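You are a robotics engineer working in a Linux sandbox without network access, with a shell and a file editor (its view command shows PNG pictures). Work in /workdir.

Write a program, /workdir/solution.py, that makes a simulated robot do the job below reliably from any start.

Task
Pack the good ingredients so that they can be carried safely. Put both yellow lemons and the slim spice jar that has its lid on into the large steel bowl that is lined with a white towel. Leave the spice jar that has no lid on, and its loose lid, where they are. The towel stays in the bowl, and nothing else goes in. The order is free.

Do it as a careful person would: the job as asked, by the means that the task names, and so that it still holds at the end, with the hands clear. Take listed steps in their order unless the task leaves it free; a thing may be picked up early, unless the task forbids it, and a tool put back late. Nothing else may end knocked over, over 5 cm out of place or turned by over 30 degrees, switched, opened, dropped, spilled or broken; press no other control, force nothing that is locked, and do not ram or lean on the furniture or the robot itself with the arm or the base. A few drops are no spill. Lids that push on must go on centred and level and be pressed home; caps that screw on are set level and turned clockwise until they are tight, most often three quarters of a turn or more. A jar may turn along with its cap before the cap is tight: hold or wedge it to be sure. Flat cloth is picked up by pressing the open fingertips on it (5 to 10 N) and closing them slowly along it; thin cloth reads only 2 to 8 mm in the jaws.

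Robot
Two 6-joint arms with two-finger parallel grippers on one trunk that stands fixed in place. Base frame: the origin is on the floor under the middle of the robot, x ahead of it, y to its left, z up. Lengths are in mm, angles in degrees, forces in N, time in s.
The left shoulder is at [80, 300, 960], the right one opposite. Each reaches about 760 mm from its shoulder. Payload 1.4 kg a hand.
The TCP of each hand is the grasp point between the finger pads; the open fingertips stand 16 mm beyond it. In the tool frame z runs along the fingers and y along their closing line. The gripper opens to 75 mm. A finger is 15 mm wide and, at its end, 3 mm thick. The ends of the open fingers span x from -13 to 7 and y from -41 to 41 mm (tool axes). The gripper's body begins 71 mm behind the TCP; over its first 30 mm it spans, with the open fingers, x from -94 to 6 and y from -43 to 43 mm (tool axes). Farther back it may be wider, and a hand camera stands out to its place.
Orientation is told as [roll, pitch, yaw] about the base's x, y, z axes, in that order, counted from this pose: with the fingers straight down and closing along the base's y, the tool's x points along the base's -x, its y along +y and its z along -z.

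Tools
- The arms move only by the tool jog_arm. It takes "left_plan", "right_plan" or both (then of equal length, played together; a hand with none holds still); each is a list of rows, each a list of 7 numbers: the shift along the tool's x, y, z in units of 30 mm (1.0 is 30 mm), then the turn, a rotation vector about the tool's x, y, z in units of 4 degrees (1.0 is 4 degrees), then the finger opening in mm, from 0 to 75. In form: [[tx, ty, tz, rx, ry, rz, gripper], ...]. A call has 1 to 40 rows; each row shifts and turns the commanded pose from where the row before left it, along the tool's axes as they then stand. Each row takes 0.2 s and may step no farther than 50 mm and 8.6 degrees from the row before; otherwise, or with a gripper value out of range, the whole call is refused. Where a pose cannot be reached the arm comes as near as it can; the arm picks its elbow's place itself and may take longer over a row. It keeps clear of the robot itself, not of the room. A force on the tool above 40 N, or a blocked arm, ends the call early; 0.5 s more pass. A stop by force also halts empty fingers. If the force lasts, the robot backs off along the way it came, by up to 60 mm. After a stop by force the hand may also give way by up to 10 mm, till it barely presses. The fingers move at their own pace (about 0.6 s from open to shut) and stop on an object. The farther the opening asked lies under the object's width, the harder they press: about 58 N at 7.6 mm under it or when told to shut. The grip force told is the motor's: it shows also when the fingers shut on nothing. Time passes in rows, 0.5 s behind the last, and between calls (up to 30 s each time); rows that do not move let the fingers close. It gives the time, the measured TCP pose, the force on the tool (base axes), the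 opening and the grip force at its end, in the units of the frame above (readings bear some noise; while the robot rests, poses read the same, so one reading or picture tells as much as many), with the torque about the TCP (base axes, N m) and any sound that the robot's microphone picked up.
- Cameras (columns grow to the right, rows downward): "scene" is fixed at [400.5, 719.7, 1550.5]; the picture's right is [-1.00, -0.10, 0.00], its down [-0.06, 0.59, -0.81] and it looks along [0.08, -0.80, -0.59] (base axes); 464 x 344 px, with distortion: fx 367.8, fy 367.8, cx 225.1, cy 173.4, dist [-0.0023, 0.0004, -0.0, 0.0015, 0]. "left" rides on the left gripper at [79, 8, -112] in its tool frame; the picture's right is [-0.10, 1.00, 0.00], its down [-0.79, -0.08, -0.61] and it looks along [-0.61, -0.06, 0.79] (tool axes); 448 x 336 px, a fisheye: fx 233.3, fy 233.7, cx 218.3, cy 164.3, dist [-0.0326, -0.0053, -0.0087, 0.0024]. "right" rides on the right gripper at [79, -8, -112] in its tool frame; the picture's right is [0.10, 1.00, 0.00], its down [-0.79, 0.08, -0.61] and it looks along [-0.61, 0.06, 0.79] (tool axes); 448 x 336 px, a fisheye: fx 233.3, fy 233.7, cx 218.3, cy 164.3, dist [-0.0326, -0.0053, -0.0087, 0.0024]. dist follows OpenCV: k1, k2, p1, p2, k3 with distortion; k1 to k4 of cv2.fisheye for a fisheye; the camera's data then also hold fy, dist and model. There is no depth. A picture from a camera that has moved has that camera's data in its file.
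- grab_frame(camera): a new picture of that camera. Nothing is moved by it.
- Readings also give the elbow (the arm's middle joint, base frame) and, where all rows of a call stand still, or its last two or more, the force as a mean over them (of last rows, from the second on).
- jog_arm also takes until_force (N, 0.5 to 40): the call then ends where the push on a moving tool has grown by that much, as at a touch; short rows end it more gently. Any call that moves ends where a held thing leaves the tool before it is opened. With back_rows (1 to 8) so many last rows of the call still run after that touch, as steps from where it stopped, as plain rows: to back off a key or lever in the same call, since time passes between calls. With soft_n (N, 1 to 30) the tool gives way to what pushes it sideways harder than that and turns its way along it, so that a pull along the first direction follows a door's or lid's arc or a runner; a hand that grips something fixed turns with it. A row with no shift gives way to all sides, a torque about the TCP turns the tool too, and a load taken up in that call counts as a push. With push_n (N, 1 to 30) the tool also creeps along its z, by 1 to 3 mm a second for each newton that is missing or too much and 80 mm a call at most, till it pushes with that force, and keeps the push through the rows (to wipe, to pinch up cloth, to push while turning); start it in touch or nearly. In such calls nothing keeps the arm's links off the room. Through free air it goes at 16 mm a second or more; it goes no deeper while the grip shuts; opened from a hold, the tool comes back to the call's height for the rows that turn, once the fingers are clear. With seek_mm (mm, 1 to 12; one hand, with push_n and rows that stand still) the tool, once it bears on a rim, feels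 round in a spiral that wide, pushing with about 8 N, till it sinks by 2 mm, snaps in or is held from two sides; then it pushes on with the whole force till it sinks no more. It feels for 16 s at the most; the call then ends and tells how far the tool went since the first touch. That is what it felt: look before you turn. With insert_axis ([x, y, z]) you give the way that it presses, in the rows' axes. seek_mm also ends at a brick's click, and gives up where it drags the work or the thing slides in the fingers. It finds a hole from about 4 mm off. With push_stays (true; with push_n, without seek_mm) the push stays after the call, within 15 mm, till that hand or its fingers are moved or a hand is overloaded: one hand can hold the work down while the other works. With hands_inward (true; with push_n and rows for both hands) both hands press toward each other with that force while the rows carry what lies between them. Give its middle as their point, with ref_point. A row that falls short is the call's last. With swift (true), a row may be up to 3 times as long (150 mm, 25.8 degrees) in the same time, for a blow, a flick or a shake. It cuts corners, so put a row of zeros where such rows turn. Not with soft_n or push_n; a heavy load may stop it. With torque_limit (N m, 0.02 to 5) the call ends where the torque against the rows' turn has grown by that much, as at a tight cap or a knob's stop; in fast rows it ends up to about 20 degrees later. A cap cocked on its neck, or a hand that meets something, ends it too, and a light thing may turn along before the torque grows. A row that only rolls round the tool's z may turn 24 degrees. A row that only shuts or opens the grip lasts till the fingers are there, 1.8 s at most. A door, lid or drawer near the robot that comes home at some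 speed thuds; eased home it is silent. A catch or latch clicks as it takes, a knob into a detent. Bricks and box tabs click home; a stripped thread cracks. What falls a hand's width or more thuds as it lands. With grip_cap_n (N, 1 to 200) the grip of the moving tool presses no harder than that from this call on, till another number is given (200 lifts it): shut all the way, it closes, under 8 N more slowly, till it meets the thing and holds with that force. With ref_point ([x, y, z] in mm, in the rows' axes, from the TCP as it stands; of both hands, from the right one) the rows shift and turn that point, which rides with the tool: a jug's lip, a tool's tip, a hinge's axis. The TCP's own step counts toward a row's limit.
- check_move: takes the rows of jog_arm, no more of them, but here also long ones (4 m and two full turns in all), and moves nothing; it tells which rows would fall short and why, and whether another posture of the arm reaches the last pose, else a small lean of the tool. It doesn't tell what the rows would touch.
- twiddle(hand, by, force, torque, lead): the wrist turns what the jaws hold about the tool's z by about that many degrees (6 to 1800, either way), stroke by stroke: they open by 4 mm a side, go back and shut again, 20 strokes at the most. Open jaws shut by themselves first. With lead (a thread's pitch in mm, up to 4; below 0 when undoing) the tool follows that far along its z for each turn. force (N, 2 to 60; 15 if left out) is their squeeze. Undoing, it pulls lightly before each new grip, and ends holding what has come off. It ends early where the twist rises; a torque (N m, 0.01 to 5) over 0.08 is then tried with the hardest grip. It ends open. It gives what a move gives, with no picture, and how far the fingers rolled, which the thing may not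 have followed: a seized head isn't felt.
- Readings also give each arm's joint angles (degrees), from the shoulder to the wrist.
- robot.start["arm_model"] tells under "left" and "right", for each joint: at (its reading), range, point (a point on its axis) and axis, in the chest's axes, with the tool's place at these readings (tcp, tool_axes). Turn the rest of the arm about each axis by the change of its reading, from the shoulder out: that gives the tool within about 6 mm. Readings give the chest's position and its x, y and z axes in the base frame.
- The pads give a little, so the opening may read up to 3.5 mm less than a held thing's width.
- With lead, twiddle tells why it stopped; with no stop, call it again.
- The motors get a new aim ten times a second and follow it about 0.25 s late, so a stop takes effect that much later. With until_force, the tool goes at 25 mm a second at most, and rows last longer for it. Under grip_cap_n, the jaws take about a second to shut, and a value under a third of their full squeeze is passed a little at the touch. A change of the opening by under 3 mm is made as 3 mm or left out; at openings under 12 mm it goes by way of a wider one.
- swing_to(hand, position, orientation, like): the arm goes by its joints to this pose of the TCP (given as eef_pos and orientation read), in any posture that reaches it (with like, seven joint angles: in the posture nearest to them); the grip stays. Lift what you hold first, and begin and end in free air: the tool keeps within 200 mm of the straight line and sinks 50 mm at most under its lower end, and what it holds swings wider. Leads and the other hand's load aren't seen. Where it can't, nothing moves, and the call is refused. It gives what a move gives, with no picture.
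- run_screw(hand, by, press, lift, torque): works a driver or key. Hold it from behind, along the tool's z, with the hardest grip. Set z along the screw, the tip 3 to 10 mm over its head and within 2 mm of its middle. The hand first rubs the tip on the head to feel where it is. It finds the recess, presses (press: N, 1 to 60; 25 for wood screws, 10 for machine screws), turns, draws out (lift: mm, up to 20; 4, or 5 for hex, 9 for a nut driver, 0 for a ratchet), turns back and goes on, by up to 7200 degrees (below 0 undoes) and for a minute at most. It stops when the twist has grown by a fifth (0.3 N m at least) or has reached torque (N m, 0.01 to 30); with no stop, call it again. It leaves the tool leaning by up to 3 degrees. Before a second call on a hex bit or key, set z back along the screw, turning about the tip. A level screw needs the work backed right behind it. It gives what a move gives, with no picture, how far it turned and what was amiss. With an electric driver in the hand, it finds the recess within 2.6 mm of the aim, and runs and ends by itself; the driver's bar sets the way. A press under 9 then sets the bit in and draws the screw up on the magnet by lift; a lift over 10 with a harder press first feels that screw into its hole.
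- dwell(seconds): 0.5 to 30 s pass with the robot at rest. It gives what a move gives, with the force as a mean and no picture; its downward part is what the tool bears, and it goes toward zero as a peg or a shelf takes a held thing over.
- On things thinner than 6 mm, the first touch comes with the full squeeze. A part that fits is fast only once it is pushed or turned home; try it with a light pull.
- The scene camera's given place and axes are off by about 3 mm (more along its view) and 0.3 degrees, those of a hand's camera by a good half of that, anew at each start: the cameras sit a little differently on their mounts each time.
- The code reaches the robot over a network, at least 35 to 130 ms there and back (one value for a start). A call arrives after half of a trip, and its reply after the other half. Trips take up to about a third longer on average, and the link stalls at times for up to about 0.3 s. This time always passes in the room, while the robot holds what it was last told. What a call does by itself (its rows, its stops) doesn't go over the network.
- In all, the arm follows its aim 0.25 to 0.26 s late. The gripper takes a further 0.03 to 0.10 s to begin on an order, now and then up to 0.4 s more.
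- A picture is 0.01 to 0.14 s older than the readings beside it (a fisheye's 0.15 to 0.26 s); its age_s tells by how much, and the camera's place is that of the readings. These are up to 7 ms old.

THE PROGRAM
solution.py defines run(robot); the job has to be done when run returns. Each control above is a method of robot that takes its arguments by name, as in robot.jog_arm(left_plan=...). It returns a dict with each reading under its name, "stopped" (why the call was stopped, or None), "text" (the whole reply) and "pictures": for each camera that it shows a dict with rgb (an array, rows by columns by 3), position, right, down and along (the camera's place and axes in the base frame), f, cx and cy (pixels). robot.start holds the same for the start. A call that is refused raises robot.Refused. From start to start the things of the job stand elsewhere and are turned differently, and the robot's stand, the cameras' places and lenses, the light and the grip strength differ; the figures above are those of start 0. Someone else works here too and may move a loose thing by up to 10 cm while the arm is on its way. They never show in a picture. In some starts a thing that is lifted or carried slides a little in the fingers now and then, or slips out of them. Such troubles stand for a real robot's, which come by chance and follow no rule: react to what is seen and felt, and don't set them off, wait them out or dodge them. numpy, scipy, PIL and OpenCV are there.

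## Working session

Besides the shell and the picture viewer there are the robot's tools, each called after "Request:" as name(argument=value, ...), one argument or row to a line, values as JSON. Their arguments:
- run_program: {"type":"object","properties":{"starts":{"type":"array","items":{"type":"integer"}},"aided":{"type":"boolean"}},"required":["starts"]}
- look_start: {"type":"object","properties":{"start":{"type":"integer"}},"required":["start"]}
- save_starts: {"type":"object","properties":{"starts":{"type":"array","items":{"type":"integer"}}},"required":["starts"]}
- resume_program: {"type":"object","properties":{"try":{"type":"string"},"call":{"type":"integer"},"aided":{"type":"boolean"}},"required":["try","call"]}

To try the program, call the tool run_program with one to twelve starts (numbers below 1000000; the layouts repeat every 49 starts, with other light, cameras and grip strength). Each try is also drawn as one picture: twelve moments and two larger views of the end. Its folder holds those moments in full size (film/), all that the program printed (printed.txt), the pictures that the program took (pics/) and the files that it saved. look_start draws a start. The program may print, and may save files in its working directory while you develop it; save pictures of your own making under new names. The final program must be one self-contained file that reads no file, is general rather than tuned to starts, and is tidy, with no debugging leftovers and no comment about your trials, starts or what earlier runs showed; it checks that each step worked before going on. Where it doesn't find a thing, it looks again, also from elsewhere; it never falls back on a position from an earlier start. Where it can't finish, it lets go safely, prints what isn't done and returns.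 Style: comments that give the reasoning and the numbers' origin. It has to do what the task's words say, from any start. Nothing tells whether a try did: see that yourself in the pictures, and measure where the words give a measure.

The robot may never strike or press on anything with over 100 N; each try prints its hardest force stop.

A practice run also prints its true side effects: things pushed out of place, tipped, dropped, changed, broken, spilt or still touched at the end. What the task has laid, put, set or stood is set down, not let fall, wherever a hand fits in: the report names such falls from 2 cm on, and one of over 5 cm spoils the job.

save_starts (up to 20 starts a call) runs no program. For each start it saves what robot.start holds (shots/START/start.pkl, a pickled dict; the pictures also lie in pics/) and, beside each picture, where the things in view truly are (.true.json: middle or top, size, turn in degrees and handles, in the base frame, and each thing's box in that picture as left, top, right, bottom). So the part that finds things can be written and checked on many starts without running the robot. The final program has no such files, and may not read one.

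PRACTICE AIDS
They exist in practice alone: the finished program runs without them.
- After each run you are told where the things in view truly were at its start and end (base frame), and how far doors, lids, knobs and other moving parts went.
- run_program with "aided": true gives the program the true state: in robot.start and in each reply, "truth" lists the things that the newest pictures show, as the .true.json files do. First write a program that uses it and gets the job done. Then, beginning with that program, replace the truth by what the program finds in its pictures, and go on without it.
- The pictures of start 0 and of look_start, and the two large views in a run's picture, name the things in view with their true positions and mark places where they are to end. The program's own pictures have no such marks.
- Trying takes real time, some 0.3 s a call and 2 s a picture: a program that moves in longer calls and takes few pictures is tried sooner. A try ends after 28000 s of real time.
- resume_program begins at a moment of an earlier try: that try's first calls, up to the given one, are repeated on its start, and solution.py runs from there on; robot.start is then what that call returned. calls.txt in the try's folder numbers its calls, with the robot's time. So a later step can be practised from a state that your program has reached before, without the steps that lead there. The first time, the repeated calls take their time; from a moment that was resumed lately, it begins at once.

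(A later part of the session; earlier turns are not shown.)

View /workdir/view/m6.png

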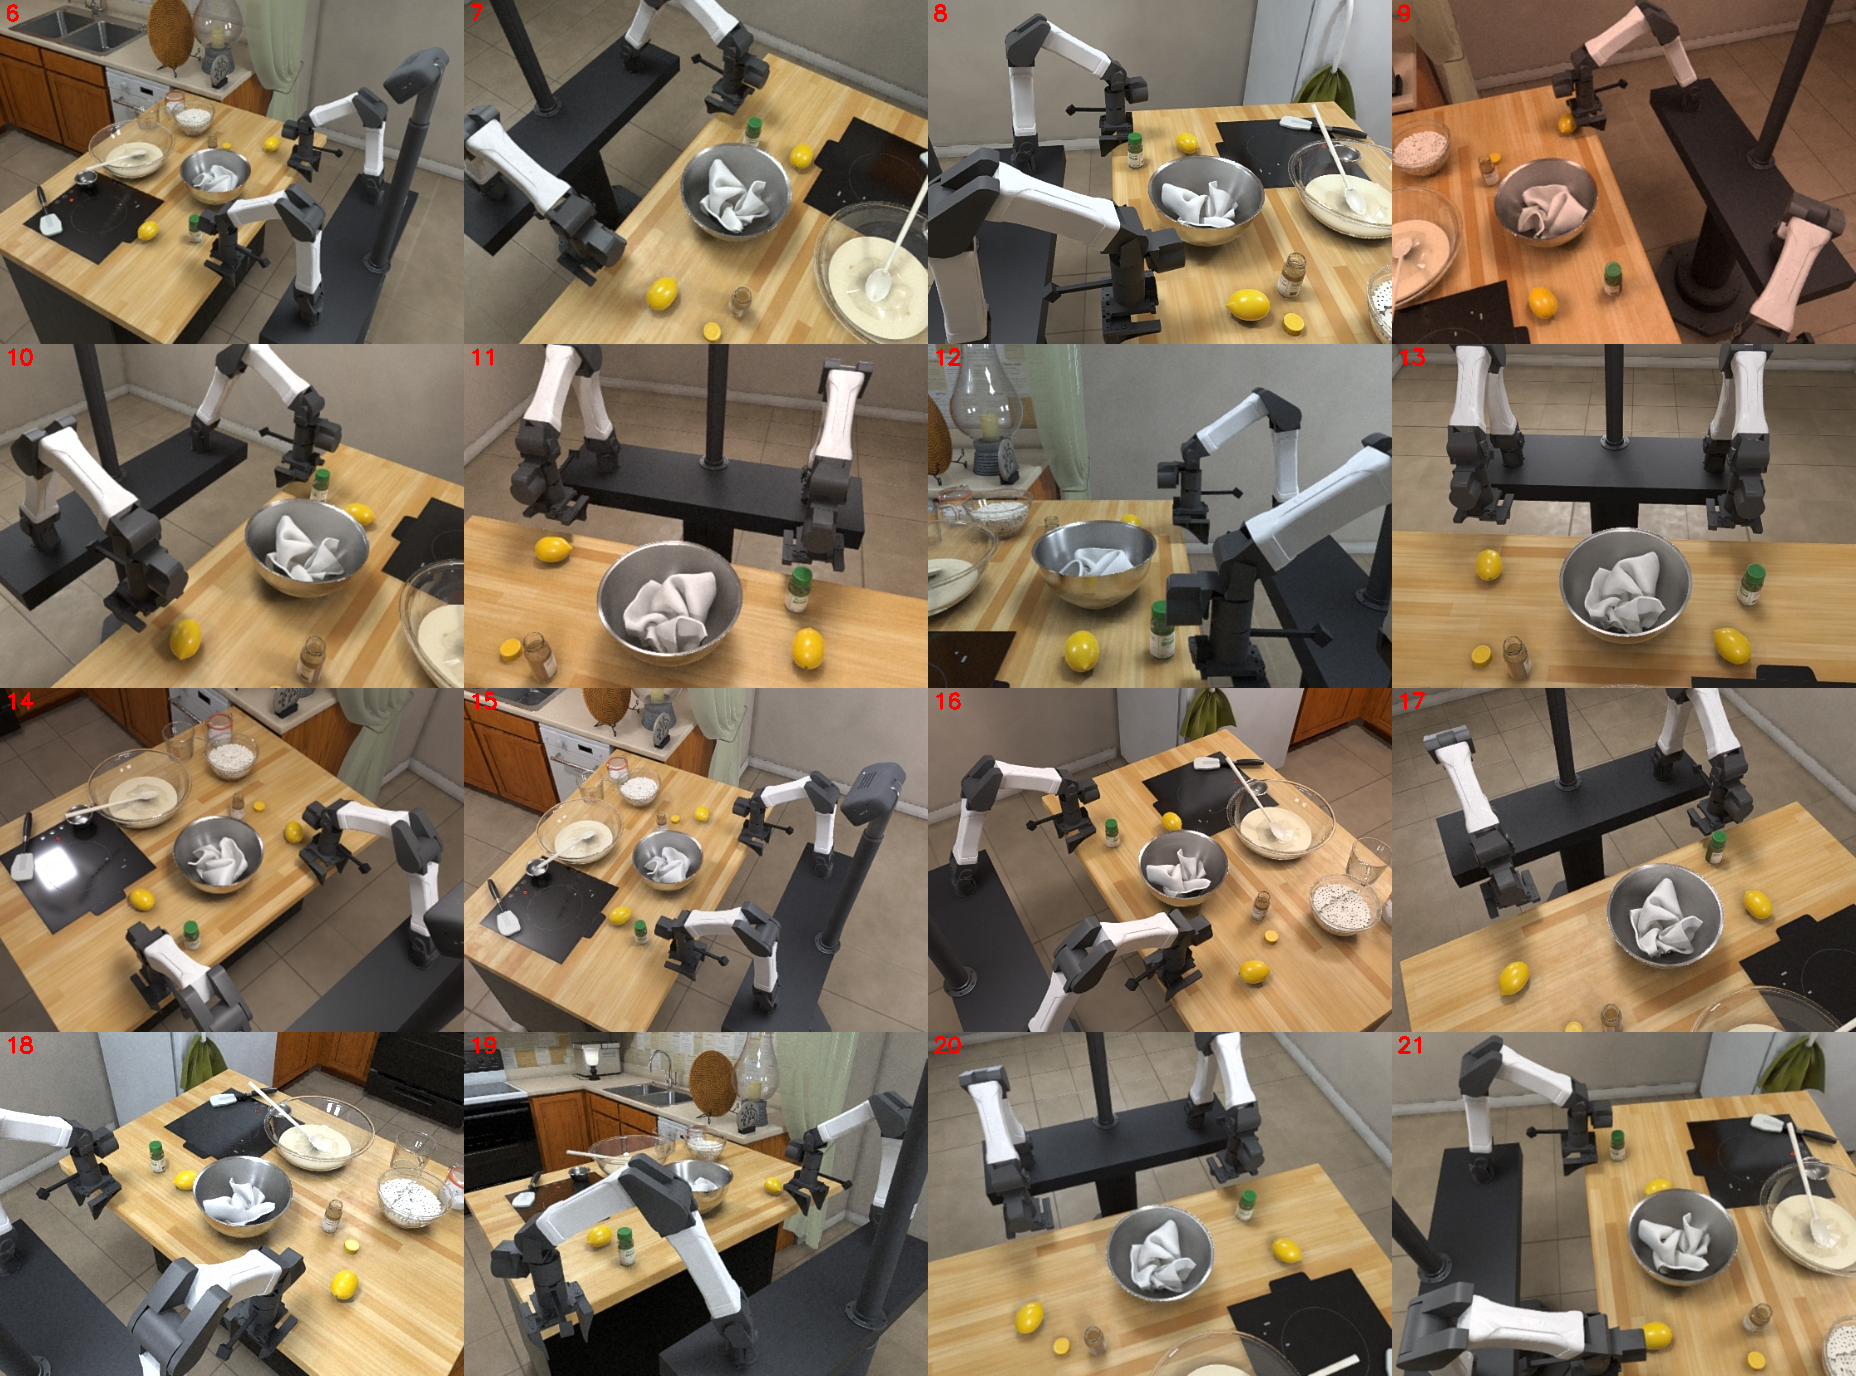

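View /workdir/view/m22.png

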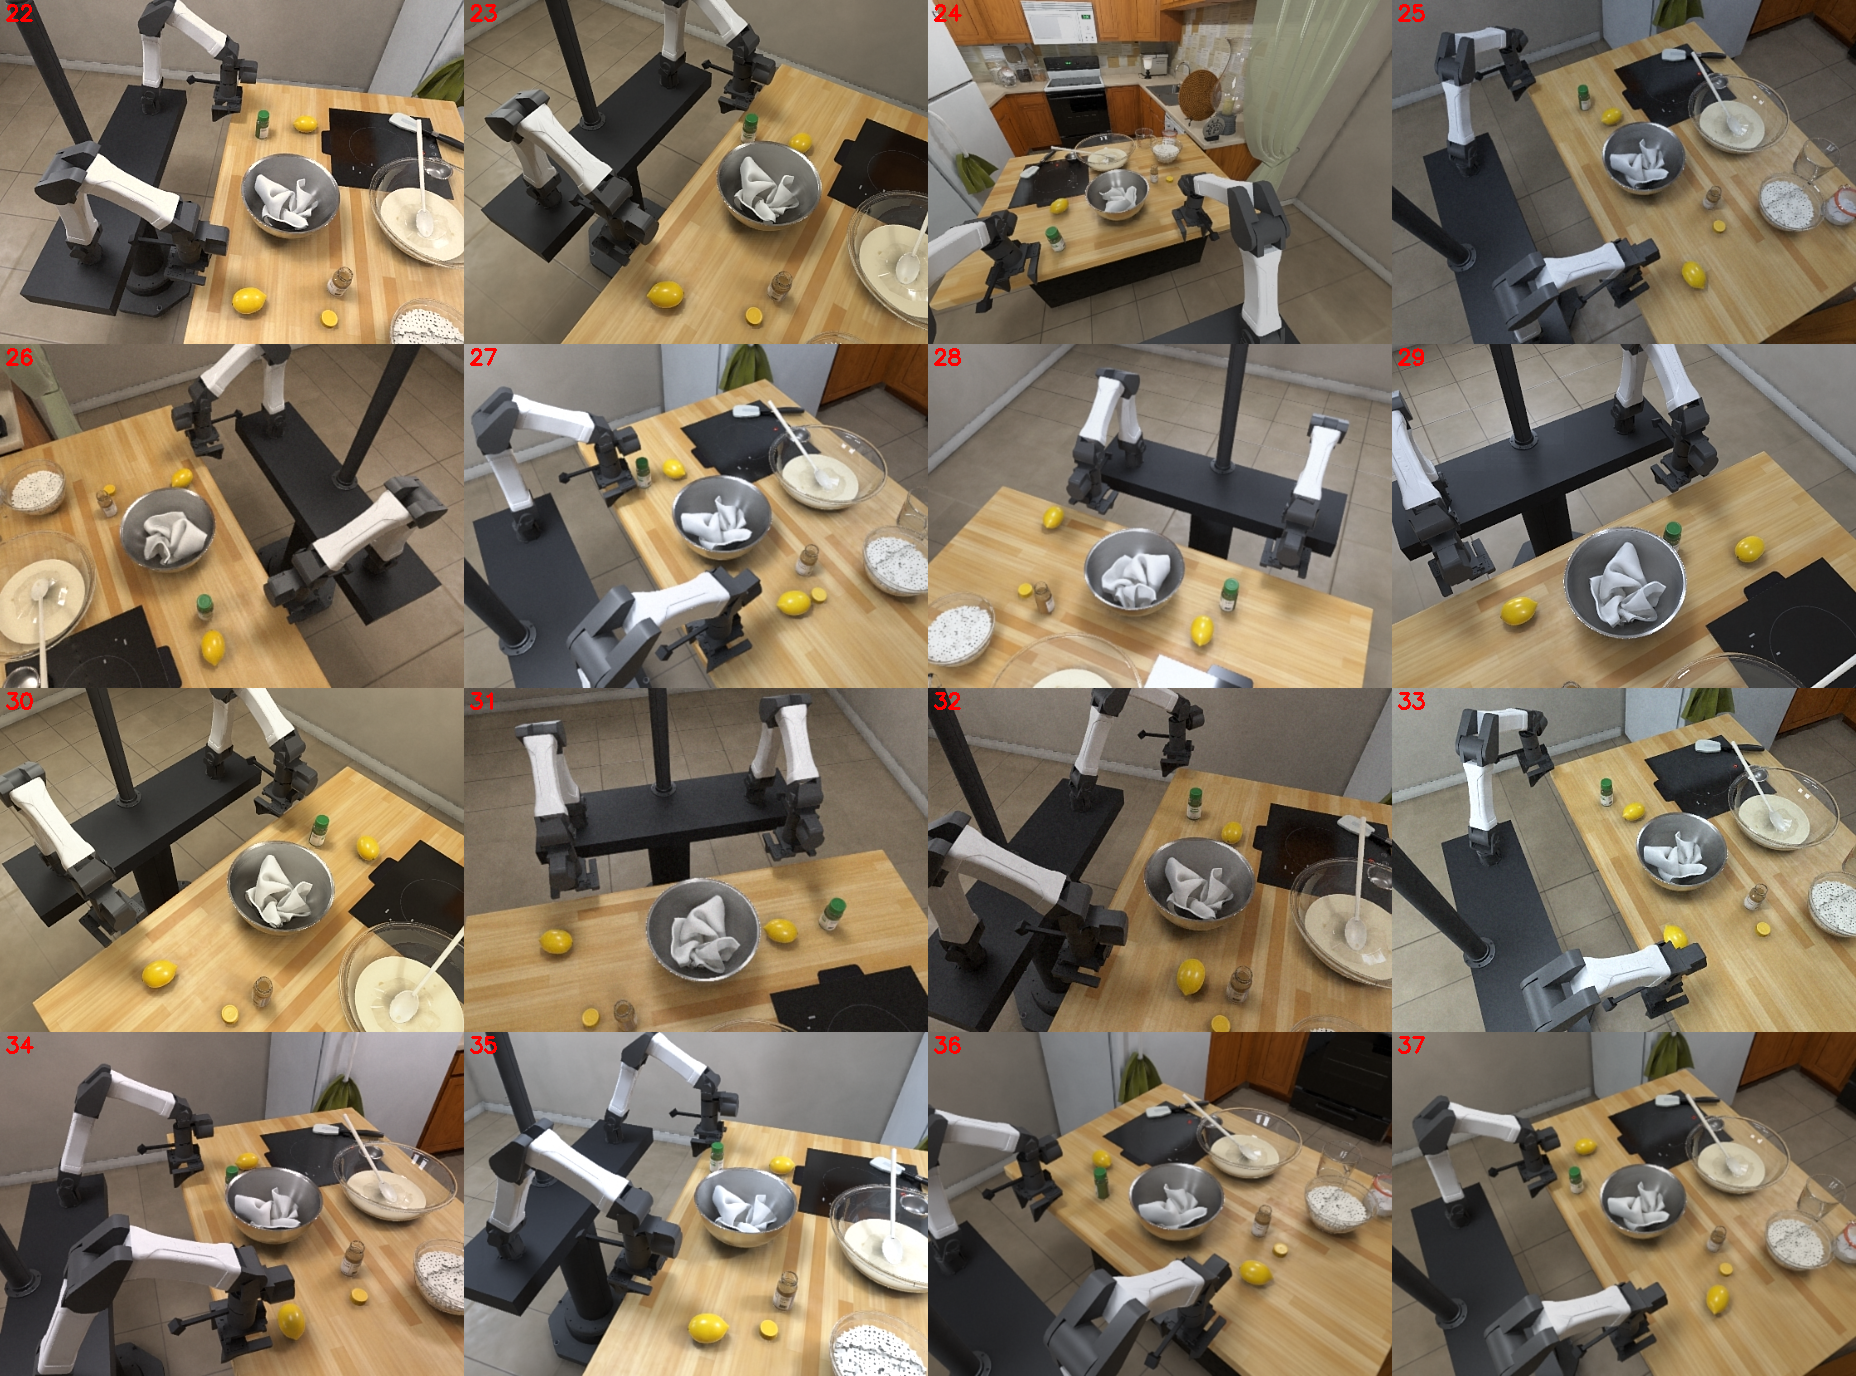

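```bash
mkdir -p /workdir/dev; cd /workdir/dev; cat > kin.py <<'EOF'
import numpy as np
from scipy.spatial.transform import Rotation as Rot
R0=np.diag([-1.,1,-1])
def rpy2R(o): return Rot.from_euler('xyz',o,degrees=True).as_matrix()@R0
def R2rpy(R): return Rot.from_matrix(R@R0.T).as_euler('xyz',degrees=True)
def rod(a,deg):
    t=np.radians(deg); K=np.array([[0,-a[2],a[1]],[a[2],0,-a[0]],[-a[1],a[0],0]])
    return np.eye(3)+np.sin(t)*K+(1-np.cos(t))*K@K
class Kin:
    def __init__(s,start,side):
        m=start['arm_model'][side]; s.idx=[0,1,3,4,5,6]
        c=np.array(start['chest position'])
        s.at=np.array(m['at'])[s.idx]; s.rng=np.array(m['range'])[s.idx]
        s.pt=np.array(m['point'])[s.idx]+c; s.ax=np.array(m['axis'])[s.idx]
        s.ax/=np.linalg.norm(s.ax,axis=1)[:,None]
        s.tcp=np.array(m['tcp'])+c; s.R=np.array(m['tool_axes']).T
    def fk(s,q):
        R=np.eye(3); t=np.zeros(3); P=[];A=[]
        for i in range(6):
            P.append(R@s.pt[i]+t); A.append(R@s.ax[i])
            Ri=rod(s.ax[i],q[i]-s.at[i]); t=R@(s.pt[i]-Ri@s.pt[i])+t; R=R@Ri
        return R@s.tcp+t,R@s.R,np.array(P),np.array(A)
EOF
python3 -c "
from kin import *
import pickle
np.set_printoptions(precision=2,suppress=True)
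for i in (0,2,5,8,24):
  s=pickle.load(open(f'../shots/{i}/start.pkl','rb'))
  for side in ('left','right'):
    k=Kin(s,side)
    p,R,P,A=k.fk([0,0,90,0,90,0])
    print(i,side,k.at,p,R2rpy(R),np.abs(rpy2R(s[side+'_orientation'])-k.R).max().round(3))
    if i==0: print(P,A,R)
"

```

```text
0 left [  0.3    7.81 118.2   53.48  90.31  -0.26] [ 565.2   300.21 1240.08] [-31.64 -89.99  31.65] 0.001
[[  60.    300.2   919.2 ]
 [  80.    300.2   960.1 ]
 [  80.03  300.19 1224.05]
 [ 324.98  300.21 1284.03]
 [ 398.94  300.23 1323.57]
 [ 434.29  300.23 1284.05]] [[ 0.  0. -1.]
 [-0.  1.  0.]
 [-0.  1.  0.]
 [-0.  1. -0.]
 [ 0.  0.  1.]
 [-1. -0.  0.]] [[-0. -0.  1.]
 [-0.  1.  0.]
 [-1. -0. -0.]]
0 right [ -0.22   7.91 118.32  53.38  90.32  -0.19] [ 565.29 -299.77 1240.18] [ 105.32  -90.   -105.32] 0.001
[[  60.   -299.8   919.2 ]
 [  80.   -299.82  960.1 ]
 [  79.97 -299.79 1224.11]
 [ 324.97 -299.79 1284.12]
 [ 398.95 -299.73 1323.61]
 [ 434.28 -299.79 1284.17]] [[ 0.  0.  1.]
 [-0.  1.  0.]
 [-0.  1. -0.]
 [-0.  1. -0.]
 [-0. -0. -1.]
 [ 1.  0.  0.]] [[ 0. -0.  1.]
 [ 0.  1.  0.]
 [-1.  0.  0.]]
2 left [-46.24  26.49  92.98  60.03  90.56 -46.11] [ 565.46  300.11 1240.  ] [-44.19 -89.99  44.18] 0.001
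2 right [ 0.23 26.6  93.21 59.86 90.41 -0.3 ] [ 565.36 -299.96 1239.98] [-52.38 -89.99  52.38] 0.001
5 left [-45.73  25.74  93.82  59.98  90.38 -45.48] [ 565.37  300.12 1239.9 ] [-94.91 -90.    94.92] 0.001
5 right [ 11.23   7.18 118.41  54.62  88.99  10.67] [ 565.29 -299.9  1239.87] [-73.39 -90.    73.38] 0.001
8 left [-15.57   7.29 119.05  53.47  90.43 -16.01] [ 565.26  300.06 1239.89] [ 139.29  -90.   -139.29] 0.001
8 right [ 10.94   7.63 118.73  53.29  89.72  10.96] [ 565.31 -299.95 1239.92] [ -7.88 -90.     7.88] 0.001
24 left [ 0.31 26.4  92.31 61.99 89.83 -0.21] [ 565.37  300.04 1239.94] [ 52.13 -89.99 -52.14] 0.0
24 right [ 0.11 26.62 93.21 59.77 89.59 -0.24] [ 565.32 -299.96 1240.04] [-106.05  -90.    106.05] 0.001
```

```bash
cd /workdir/dev; cat > base.py <<'EOF'
import numpy as np, cv2, pickle
from scipy.spatial.transform import Rotation as Rot
np.set_printoptions(precision=1,suppress=True,linewidth=160)
R0=np.diag([-1.,1,-1])
def rpy2R(o): return Rot.from_euler('xyz',o,degrees=True).as_matrix()@R0
def R2rpy(R): return Rot.from_matrix(R@R0.T).as_euler('xyz',degrees=True)
def unit(v): v=np.asarray(v,float); return v/np.linalg.norm(v,axis=-1,keepdims=True)
def Rz(d): return Rot.from_euler('z',d,degrees=True).as_matrix()
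def Ry(d): return Rot.from_euler('y',d,degrees=True).as_matrix()
def Rx(d): return Rot.from_euler('x',d,degrees=True).as_matrix()
def tool(az,tilt,roll):
    "fingers lean by tilt from straight down toward azimuth az, rolled about the tool's z"
    return Rz(az)@Ry(-tilt)@R0@Rz(roll)
SG={'left':1,'right':-1}
L1,L2,BEND,L3,L4,OFF=264.,252.24,13.76,74.,166.3,44.
def ik(side,p,R):
    p=np.asarray(p,float); sg=SG[side]
    z=R[...,:,2]; x=R[...,:,0]
    W=p-L4*z-OFF*x-np.array([60,300*sg,960.])
    az=np.arctan2(W[...,1],W[...,0]); c,s=np.cos(az),np.sin(az)
    zr=z[...,0]*c+z[...,1]*s; zt=-z[...,0]*s+z[...,1]*c
    a6=np.arcsin(np.clip(zt,-1,1)); pit=np.arctan2(zr,z[...,2]); pit=np.where(pit<-np.pi/2,pit+2*np.pi,pit)
    r=np.hypot(W[...,0],W[...,1])-20-L3*np.sin(pit); h=W[...,2]-L3*np.cos(pit)
    d=np.hypot(r,h); ce=(d*d-L1*L1-L2*L2)/(2*L1*L2); e=np.arccos(np.clip(ce,-1,1))
    q2=np.arctan2(r,h)-np.arctan2(L2*np.sin(e),L1+L2*np.cos(e))
    q4=np.degrees(e)+BEND; q5=np.degrees(pit-q2)-q4
    n=np.stack([-np.cos(pit)*c,-np.cos(pit)*s,np.sin(pit)],-1)
    a7=np.arctan2((R[...,:,1]*n).sum(-1),-(x*n).sum(-1))
    q=np.stack([-sg*np.degrees(az),np.degrees(q2),q4,q5,90+sg*np.degrees(a6),-sg*np.degrees(a7)],-1)
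    return q,d
def fk(side,q):
    sg=SG[side]; A=Rz(-sg*q[0]); p=np.array([60,300*sg,960.])+A@[20,0,0]
    A=A@Ry(q[1]); p=p+A@[0,0,L1]; A=A@Ry(q[2]-BEND); p=p+A@[0,0,L2]
    A=A@Ry(q[3]+BEND); p=p+A@[0,0,L3]; A=A@Rx(-sg*(q[4]-90))@Rz(-sg*q[5])
    return p+A@[OFF,0,L4],A
def cam_axes(c): return np.array([c['right'],c['down'],c['along']],float)
def project(c,P):
    v=(np.asarray(P,float)-c['position'])@cam_axes(c).T; k=c['dist']
    if c['model']=='fisheye':
        r=np.hypot(v[...,0],v[...,1])+1e-9; t=np.arctan2(r,v[...,2]); t2=t*t
        s=t*(1+t2*(k[0]+t2*(k[1]+t2*(k[2]+t2*k[3]))))/r; a,b=v[...,0]*s,v[...,1]*s
    else:
        x,y=v[...,0]/v[...,2],v[...,1]/v[...,2]; r2=x*x+y*y; g=1+r2*(k[0]+r2*(k[1]+r2*k[4]))
        a=x*g+2*k[2]*x*y+k[3]*(r2+2*x*x); b=y*g+k[2]*(r2+2*y*y)+2*k[3]*x*y
    return np.stack([c['f']*a+c['cx'],c['fy']*b+c['cy']],-1)
def rows_between(p0,Ra,p1,Rb,g,step=30,turn=6):
    rv=Rot.from_matrix(Ra.T@Rb).as_rotvec(degrees=True)
    n=int(max(1,np.ceil(np.linalg.norm(p1-p0)/step),np.ceil(np.linalg.norm(rv)/turn)))
    rows=[]
    for i in range(n):
        Ri=Ra@Rot.from_rotvec(rv*i/n,degrees=True).as_matrix()
        rows.append([*(Ri.T@(p1-p0)/n/30),*(rv/n/4),g])
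    return [[float(v) for v in r] for r in rows]
EOF
python3 -c "
from base import *
from kin import Kin
s=pickle.load(open('../shots/2/start.pkl','rb'))
rng=np.random.default_rng(0)
for side in SG:
    k=Kin(s,side)
    for t in range(3):
        q=np.array([rng.uniform(-50,50),rng.uniform(0,60),rng.uniform(30,110),rng.uniform(-30,60),rng.uniform(40,140),rng.uniform(-110,110)])
        p,R,_,_=k.fk(q); p2,R2=fk(side,q)
        print(q,p-p2,np.abs(R-R2).max().round(3),ik(side,p2,R2)[0]-q)
"
```

```text
[ 13.7  16.2  33.3 -28.5 121.3  90.8] [ 0.2  0.1 -0. ] 0.0 [ 0. -0.  0.  0.  0.  0.]
[  10.7   43.8   73.5   54.2  121.6 -109.4] [ 0.1  0.1 -0. ] 0.0 [ 0. -0.  0. -0. -0.  0.]
[ 35.7   2.   88.4 -14.2 126.3   9.1] [0.1 0.1 0. ] 0.0 [ 0. -0.  0. -0. -0. -0.]
[-20.   25.4  32.3 -18.8 107.1  32.4] [ 0.1  0.  -0.1] 0.0 [-0.  0. -0.  0.  0.  0.]
[ 11.5  23.  109.8  58.3 108.6  33.1] [0.  0.1 0.1] 0.0 [-0.  0. -0.  0. -0.  0.]
[ 18.8  23.3  40.8  34.9  92.5 -41.7] [0.1 0.1 0.1] 0.0 [ 0. -0.  0. -0.  0.  0.]
```

```bash
cd /workdir/dev; cat > e1.py <<'EOF'
LOG=[]
def show(r,tag):
    LOG.append((tag,r))
    print(tag,'t',r['clock'],'stop',r['stopped'])
    for s in SG: print('  ',s,r[s+'_eef_pos'],r[s+'_orientation'],r[s+'_ft_force'],r[s+'_joint angles'],r[s+'_opening'])
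def like(q): return [float(v) for v in (q[0],q[1],0,*q[2:])]
def swing(robot,side,p,R):
    q,d=ik(side,np.array(p,float),R)
    r=robot.swing_to(hand=side,position=[float(v) for v in p],orientation=[float(v) for v in R2rpy(R)],like=like(q))
    print('want',side,p,R2rpy(R),q); show(r,'swing'); return r
def run(robot):
    up=[[0,0,-1,0,0,0,75]]*6
    r=robot.jog_arm(left_plan=up,right_plan=up); show(r,'up'); print(r['text']); print(r.keys())
    r=robot.jog_arm(left_plan=[[0,0,0,0,0,0,75]]*2); show(r,'still')
    r=robot.jog_arm(left_plan=[[0,0,0,0,0,0,75]]*2); show(r,'still')
    swing(robot,'right',[330,-140,1130],tool(70,50,0))
    for roll in (30,-60,-140):
        swing(robot,'left',[330,90,1060],tool(0,0,roll))
        for cam in ('right','scene','left'):
            r=robot.grab_frame(camera=cam); LOG.append((cam,r))
        print(r['text'])
    r=robot.jog_arm(left_plan=[[0,0,0,0,0,0,0]]*2); show(r,'shut')
    for cam in ('right','scene','left'):
        r=robot.grab_frame(camera=cam); LOG.append((cam,r))
    pickle.dump(LOG,open('log.pkl','wb'))
EOF
python3 -c "
from base import *
print(ik('right',[330,-140,1130],tool(70,50,0)))
for roll in (30,-60,-140): print(ik('left',[330,90,1060],tool(0,0,roll)))
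"; cat base.py e1.py > ../solution.py
```

```text
(array([ 15.8,  -9.5,  87.2,  67.4,  51.6, -41.7]), np.float64(413.97486600786993))
(array([ 37. ,  32.8,  43. , 104.2,  90. ,   7. ]), np.float64(499.52924004936176))
(array([30.5, 18.3, 64.6, 97.1, 90. , 90.5]), np.float64(466.3286197137088))
(array([ 37.6,   8.4,  77.1,  94.5,  90. , 177.6]), np.float64(439.47316750004615))
```

```bash
cd /workdir/dev; sed -i "s/for roll in (30,-60,-140):/for roll in (100,10,-100):/; s/\[330,90,1060\],tool(0,0,roll)/[400,130,1080],tool(-25,25,roll)/; s/\[330,-140,1130\],tool(70,50,0)/[330,-120,1130],tool(70,55,0)/" e1.py; python3 -c "
from base import *
print(ik('right',[330,-120,1130],tool(70,55,0)))
for roll in (100,10,-100): print(ik('left',[400,130,1080],tool(-25,25,roll)))
"; cat base.py e1.py > ../solution.py
```

```text
(array([ 18.1, -12.4,  93. ,  58. ,  49.8, -36.2]), np.float64(397.62868781198705))
(array([ 35.1,   3.2,  84.2,  68. ,  94.2, -90.9]), np.float64(421.79615425999214))
(array([28. , 14.7, 65.5, 74.8, 91.2, -7.3]), np.float64(464.48253365032684))
(array([18.8,  2.5, 85. , 67.7, 87.4, 94.4]), np.float64(419.77530759604804))
```

Request:
run_program(
  starts=[0],
  aided=true,
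)

```text
start 0: the program ran to its end; ended at 11 s after 20 calls; force stops 0; side effects: none; picture: runs/004_start0/film.png
truly, at the start (base frame, mm): oregano jar middle [510.0, 147.0, 925.0], turned 143.0 degrees; lemon middle [599.0, 295.0, 903.0]; lemon middle [452.0, -379.0, 903.0]; lid middle [510.0, 147.0, 969.0], turned 143.0 degrees; white dish towel middle [576.0, -51.0, 919.0], its own corners [[532.0, -8.0, 892.0], [547.0, -103.0, 890.0], [638.0, -80.0, 919.0], [625.0, 28.0, 956.0]], 20% lying open; steel mixing bowl middle [580.0, -50.0, 937.0], turned -90.0 degrees; lid middle [700.0, -330.0, 884.0], turned -90.0 degrees; cumin jar middle [720.0, -250.0, 925.0], turned -90.0 degrees
truly, at the end (base frame, mm): oregano jar middle [510.0, 147.0, 925.0], turned 143.0 degrees; lemon middle [599.0, 295.0, 903.0]; lid middle [510.0, 147.0, 969.0], turned 143.0 degrees; steel mixing bowl middle [580.0, -50.0, 937.0], turned -90.0 degrees; white dish towel middle [576.0, -51.0, 919.0], its own corners [[532.0, -8.0, 892.0], [547.0, -103.0, 890.0], [638.0, -80.0, 919.0], [625.0, 28.0, 956.0]], 20% lying open
 the arm can', 'right_eef_pos', 'right_orientation', 'right_ft_force', 'right_ft_torque', 'right_opening', 'right_finger_force', 'right_joint angles', 'right_elbow', 'right hand out of reach, approached as far as the arm can', "left joints allow a turn about the tool's z of", "right joints allow a turn about the tool's z of", 'chest position', 'chest axes', 'truth', 'pictures'])
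still t 2.7 stop None
   left [304.6, 299.4, 1034.4] [0.3, -0.4, -0.6] [-2.3, 0.5, -2.9] [0.4, 4.3, 0.0, 87.6, 87.7, 90.3, -0.2] 75.0
   right [304.6, -302.3, 1034.5] [-0.3, -0.5, 0.0] [-3.9, -0.2, -2.0] [-0.3, 4.2, 0.0, 87.6, 87.6, 90.3, -0.2] 75.0
still t 3.7 stop None
   left [304.6, 299.4, 1034.4] [0.3, -0.4, -0.6] [-2.2, 0.6, -2.7] [0.4, 4.3, 0.0, 87.6, 87.7, 90.3, -0.2] 75.0
   right [304.6, -302.3, 1034.5] [-0.3, -0.5, 0.0] [-2.9, 0.0, -2.7] [-0.3, 4.3, 0.0, 87.6, 87.6, 90.3, -0.2] 75.0
want right [330, -120, 1130] [ -0. -55.  70.] [ 18.1 -12.4  93.   58.   49.8 -36.2]
swing t 4.7 stop None
   left [304.6, 299.4, 1034.4] [0.3, -0.4, -0.6] [-1.2, 0.7, -1.5] [0.4, 4.3, 0.0, 87.6, 87.7, 90.3, -0.2] 75.0
   right [330.4, -120.2, 1132.6] [-0.1, -55.0, 69.8] [1.2, -1.0, 3.1] [18.1, -12.3, 0.0, 92.3, 58.4, 50.1, -35.9] 75.0
want left [400, 130, 1080] [  24.7    4.2 -124.1] [ 35.1   3.2  84.2  68.   94.2 -90.9]
swing t 6.0 stop None
   left [399.1, 130.3, 1074.3] [23.7, 4.0, -124.1] [-0.3, -0.5, -1.8] [35.0, 3.5, 0.0, 84.7, 68.0, 94.0, -90.7] 75.0
   right [330.5, -121.1, 1130.2] [0.1, -54.8, 69.7] [1.0, 1.0, 2.4] [18.0, -12.3, 0.0, 92.7, 58.3, 50.1, -36.1] 75.0
taken
want left [400, 130, 1080] [  4.6 -24.6 -36. ] [28.  14.7 65.5 74.8 91.2 -7.3]
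swing t 7.4 stop None
   left [399.1, 129.4, 1081.9] [5.3, -24.9, -36.7] [-1.8, 0.4, -2.1] [28.4, 14.3, 0.0, 65.8, 74.6, 91.8, -7.6] 75.0
   right [330.5, -121.0, 1130.2] [0.1, -54.8, 69.7] [2.0, 0.5, 1.5] [18.0, -12.3, 0.0, 92.8, 58.3, 50.1, -36.1] 75.0
taken
want left [400, 130, 1080] [-24.7   4.2  74.1] [18.8  2.5 85.  67.7 87.4 94.4]
swing t 8.9 stop None
   left [399.9, 128.6, 1077.7] [-24.0, 3.8, 73.6] [1.5, -1.5, 1.4] [19.1, 3.1, 0.0, 84.5, 68.2, 87.6, 94.0] 75.0
   right [330.4, -121.0, 1130.1] [0.1, -54.8, 69.7] [0.8, -0.6, 2.8] [18.0, -12.3, 0.0, 92.8, 58.3, 50.1, -36.1] 75.0
taken
shut t 10.5 stop None
   left [400.0, 128.8, 1077.5] [-24.3, 4.0, 73.8] [-0.2, -1.8, -0.8] [19.0, 2.8, 0.0, 85.0, 67.7, 87.5, 94.3] 0.0
   right [330.4, -121.0, 1130.1] [0.1, -54.8, 69.7] [1.1, -0.7, 1.9] [18.0, -12.3, 0.0, 92.8, 58.3, 50.1, -36.1] 75.0
```

```bash
cd /workdir; ls runs/004_start0 runs/004_start0/pics | head -60 | tr '\n' ' '; head -c 2500 runs/004_start0/printed.txt; cd dev; cat > v1.py <<'EOF'
from base import *
L=pickle.load(open('../runs/004_start0/log.pkl','rb'))
ims=[];last=None
for tag,r in L:
    if 'left_eef_pos' in r: last=r
    if tag in('right',):
        c=r['pictures'][tag]; im=cv2.resize(c['rgb'][:,:,::-1],None,fx=2,fy=2,interpolation=cv2.INTER_CUBIC)
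        im=(255*(im/255.)**0.6).astype(np.uint8)
        ims.append(im)
print(r.keys())
cv2.imwrite('../view/a.png',np.vstack([np.hstack(ims[:2]),np.hstack(ims[2:4])]))
EOF
python3 v1.py
```

```text
runs/004_start0: calls.txt film film.png log.pkl pics printed.txt solution.py  runs/004_start0/pics: 000_left.json 000_left.png 000_right.json 000_right.png 000_scene.json 000_scene.png 007_right.json 007_right.png 008_scene.json 008_scene.png 009_left.json 009_left.png 011_right.json 011_right.png 012_scene.json 012_scene.png 013_left.json 013_left.png 015_right.json 015_right.png 016_scene.json 016_scene.png 017_left.json 017_left.png 019_right.json 019_right.png 020_scene.json 020_scene.png 021_left.json 021_left.png up t 1.8 stop None
   left [304.4, 299.3, 1034.4] [0.3, -0.4, -0.6] [-3.1, 0.9, -2.4] [0.4, 4.3, 0.0, 87.6, 87.7, 90.3, -0.2] 75.0
   right [304.5, -302.3, 1034.4] [-0.3, -0.5, 0.0] [-3.7, -0.1, -2.9] [-0.3, 4.2, 0.0, 87.6, 87.6, 90.3, -0.2] 75.0
clock: 1.8
left_eef_pos: [304.4, 299.3, 1034.4]
left_orientation: [0.3, -0.4, -0.6]
left_ft_force: [-3.1, 0.9, -2.4]
left_ft_torque: [-0.02, -0.09, -0.02]
left_opening: 75.0
left_finger_force: 0.1
left_joint angles: [0.4, 4.3, 0.0, 87.6, 87.7, 90.3, -0.2]
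left_elbow: [100.1, 300.2, 1223.0]
left hand out of reach, approached as far as the arm can: row 6 (row 6: joint 4 at its end (1 is at the shoulder); short by 31.0 mm and 0.0 degrees)
right_eef_pos: [304.5, -302.3, 1034.4]
right_orientation: [-0.3, -0.5, 0.0]
right_ft_force: [-3.7, -0.1, -2.9]
right_ft_torque: [0.01, -0.03, 0.01]
right_opening: 75.0
right_finger_force: 0.1
right_joint angles: [-0.3, 4.2, 0.0, 87.6, 87.6, 90.3, -0.2]
right_elbow: [100.0, -300.0, 1222.9]
right hand out of reach, approached as far as the arm can: row 6 (row 6: joint 4 at its end (1 is at the shoulder); short by 29.0 mm and 0.0 degrees)
left joints allow a turn about the tool's z of: [120.0, -120.0]
right joints allow a turn about the tool's z of: [120.0, -120.0]
chest position: [0.0, 0.2, 960.1]
chest axes: [[1.0, 0.0, 0.0], [0.0, 1.0, 0.0], [0.0, 0.0, 1.0]]
dict_keys(['stopped', 'text', 'clock', 'left_eef_pos', 'left_orientation', 'left_ft_force', 'left_ft_torque', 'left_opening', 'left_finger_force', 'left_joint angles', 'left_elbow', 'left hand out of reach, approached as far as the arm can', 'right_eef_pos', 'right_orientation', 'right_ft_force', 'right_ft_torque', 'right_opening', 'right_finger_force', 'right_joint angles', 'right_elbow', 'right hand out of reach, approached as far as the arm can', "left joints allow a turn about the tool's z of", "right joints allow a turn about the tool's z of", 'chest position', 'chest axes', 'truth', 'pictures'])
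still t 2.7 stop None
   left [304.6, 299.4, 1034.4] [0.3, -0.4, -0.6] [-2.3, 0.5, -2.9] [0.4, 4.3, 0.0, 87.6, 87.7, 90.3, -0.2] 75.0
   right [304.6, -302.3, 1034.5] [-0.3, -0.5, 0.0] [-3.9, -0.2, -2.0] [-0.3, 4.2, 0.0, 87.6, 87.6, 90.3, -0.2] 75.0
still t 3.7 stop None
   left [304.6, 299.4, 1034.4] [0.3, -0.4, -0.6] [-2.2, 0.6, -2.7] [0.4, 4.3, 0.0, 87.6, 87.7, 90.3, -0.2] 75.0
   right [304.6, -302.3, 1034.5] [-0.3, -0.5, 0.0] [-2.9, 0.0, -2.7] [-0.3, 4.3, 0.0, 87.6, 87.6, 90.3, -0.2] 75.0
want right [330, -120, 1130] [ -0. -55dict_keys(['stopped', 'text', 'taken', 'truth', 'pictures'])
```

View /workdir/view/a.png

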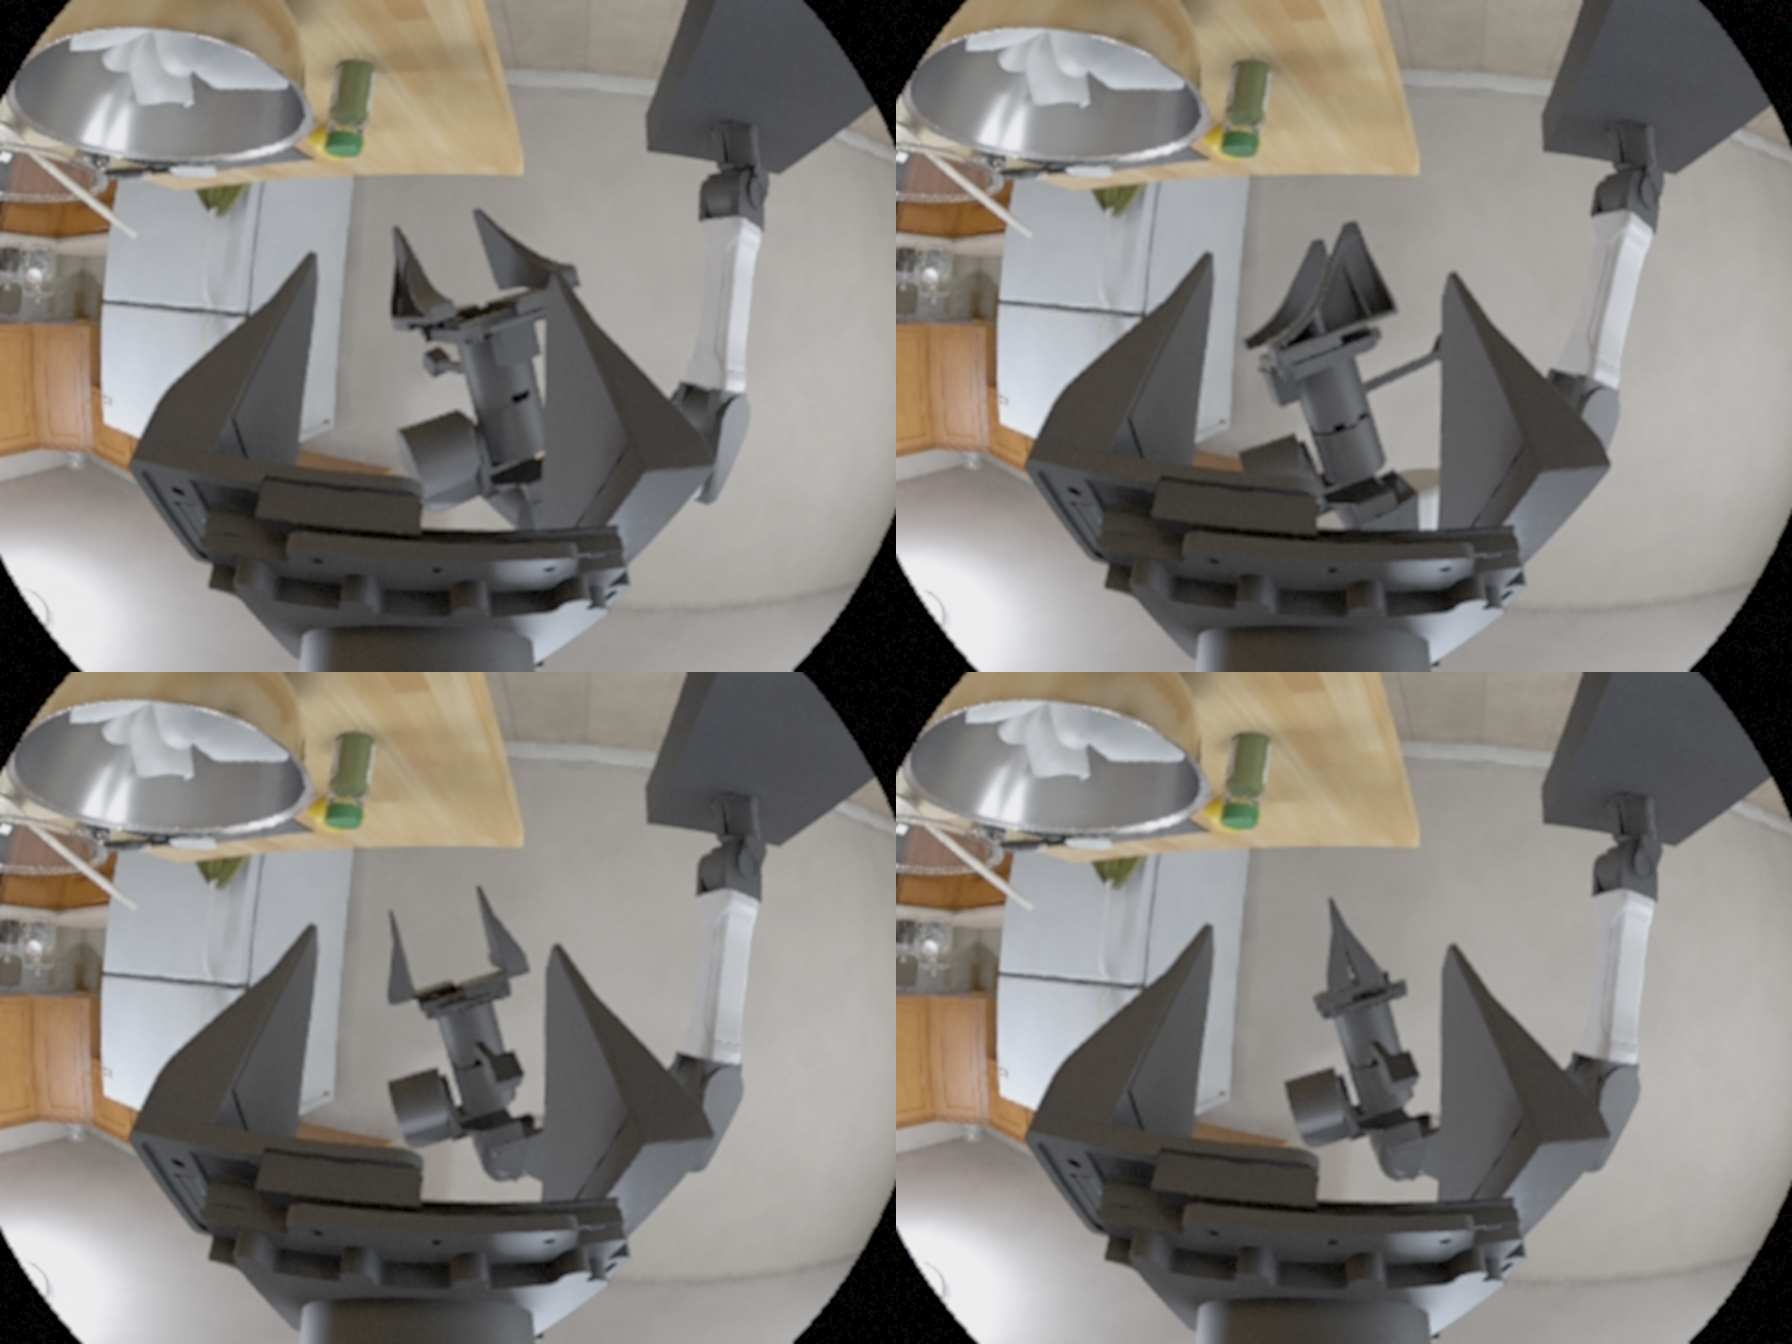

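```bash
cd /workdir/dev; cat > v2.py <<'EOF'
from base import *
L=pickle.load(open('../runs/004_start0/log.pkl','rb'))
ims=[];last=None
def rays(c,uv):
    a=(uv[...,0]-c['cx'])/c['f']; b=(uv[...,1]-c['cy'])/c['fy']; k=c['dist']
    rd=np.hypot(a,b)+1e-9; t=rd.copy()
    for _ in range(8):
        t2=t*t; t=rd/(1+t2*(k[0]+t2*(k[1]+t2*(k[2]+t2*k[3]))))
    return np.stack([a/rd*np.sin(t),b/rd*np.sin(t),np.cos(t)],-1)@cam_axes(c)
n=0
for tag,r in L:
    if 'left_eef_pos' in r: last=r
    if tag in('right',) and n<3:
        c=r['pictures'][tag]; p=np.array(last['left_eef_pos']); R=rpy2R(last['left_orientation'])
        print('cam in tool',R.T@(c['position']-p))
        u,z=np.meshgrid(np.arange(-130,130,0.4),np.arange(50,-230,-0.4))
        if n==1: P=np.stack([u-20,0*u,z],-1)
        else: P=np.stack([0*u+(-44 if n==0 else 0),u,z],-1)
        uv=project(c,P@R.T+p).astype(np.float32)
        im=cv2.remap(c['rgb'][:,:,::-1],uv[...,0],uv[...,1],cv2.INTER_CUBIC)
        im=(255*(im/255.)**0.6).astype(np.uint8)
        for a in range(-120,130,20):
            x=int((a+130)/.4); im[::3,x]=(0,0,255); cv2.putText(im,str(a-(20 if n==1 else 0)),(x,12),0,0.4,(0,0,255))
        for a in range(40,-230,-20):
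            y=int((50-a)/.4); im[y,::3]=(0,0,255); cv2.putText(im,str(a),(0,y),0,0.4,(0,0,255))
        ims.append(im); n+=1
cv2.imwrite('../view/a.png',np.hstack(ims))
EOF
python3 v2.py
```

```text
cam in tool [-373.2  147.6  -24.4]
cam in tool [-148.8 -371.1  -18. ]
cam in tool [399.3 -13.3 -22. ]
```

View /workdir/view/a.png

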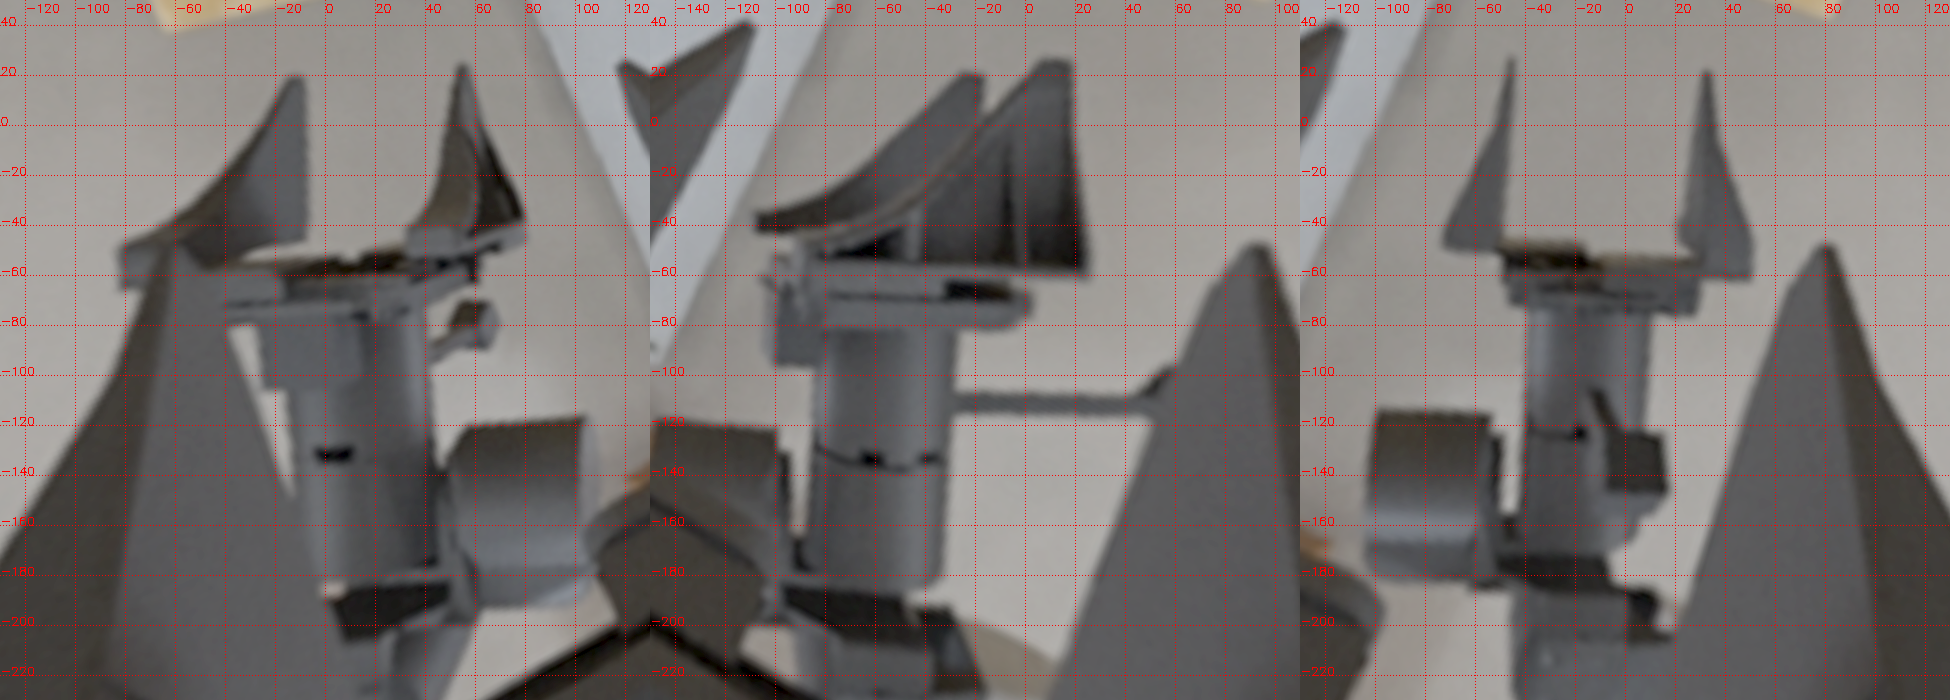

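```bash
cd /workdir/dev; cat > tr.py <<'EOF'
import json,pickle,numpy as np
def start(i): return pickle.load(open(f'/workdir/shots/{i}/start.pkl','rb'))
def truth(i):
    T={}
    for c in ['scene','left','right']:
        for t in json.load(open(f'/workdir/shots/{i}/pics/000_{c}.true.json'))['things']:
            if 'centre' in t: T[(t['name'],tuple(t['centre']))]=t
    return parse(T.values())
def parse(things):
    out={'lemons':[]}
    for t in things:
        if 'centre' not in t: continue
        c=np.array(t['centre'])
        if t['name']=='lemon':
            k=np.array(t.get('corners',[[0,0,0]]*4)); d=[(np.linalg.norm(a-b),tuple(a),tuple(b)) for a in k for b in k]
            _,a,b=max(d); a,b=np.array(a),np.array(b)
            if np.linalg.norm(a-c)<np.linalg.norm(b-c): a,b=b,a
            out['lemons'].append((c,np.degrees(np.arctan2(*(a-b)[1::-1]))))
        elif t['name']=='oregano jar': out['jar']=c; out['jar_t']=t
        elif t['name']=='cumin jar': out['cumin']=c
        elif t['name']=='steel mixing bowl': out['bowl']=c
        elif t['name']=='lid': out.setdefault('lids',[]).append(c)
    return out
EOF
cat > v3.py <<'EOF'
from base import *
import tr
ims=[]
for i in (12,8,35):
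    c=tr.start(i)['pictures']['scene']; b=tr.truth(i)['bowl']
    d=unit((b-c['position'])*[1,1,0]); side=np.cross(d,[0,0,1])
    S=5; im=cv2.resize(c['rgb'][:,:,::-1],None,fx=S,fy=S,interpolation=cv2.INTER_CUBIC)
    a=np.radians(np.arange(0,360,3))
    for h,r in ((0,48),(10,72),(25,91),(50,110),(80,121),(125,129)):
        P=np.stack([b[0]+r*np.cos(a),b[1]+r*np.sin(a),875+h+0*a],-1)
        for u in (project(c,P)+.5)*S-.5: cv2.circle(im,tuple(int(x) for x in u),1,(0,0,255),-1)
    u=(project(c,b)*S).astype(int); ims.append(im[u[1]-300:u[1]+260,u[0]-340:u[0]+340])
cv2.imwrite('../view/a.png',np.hstack(ims))
EOF
python3 v3.py
```

```text
(no output)
```

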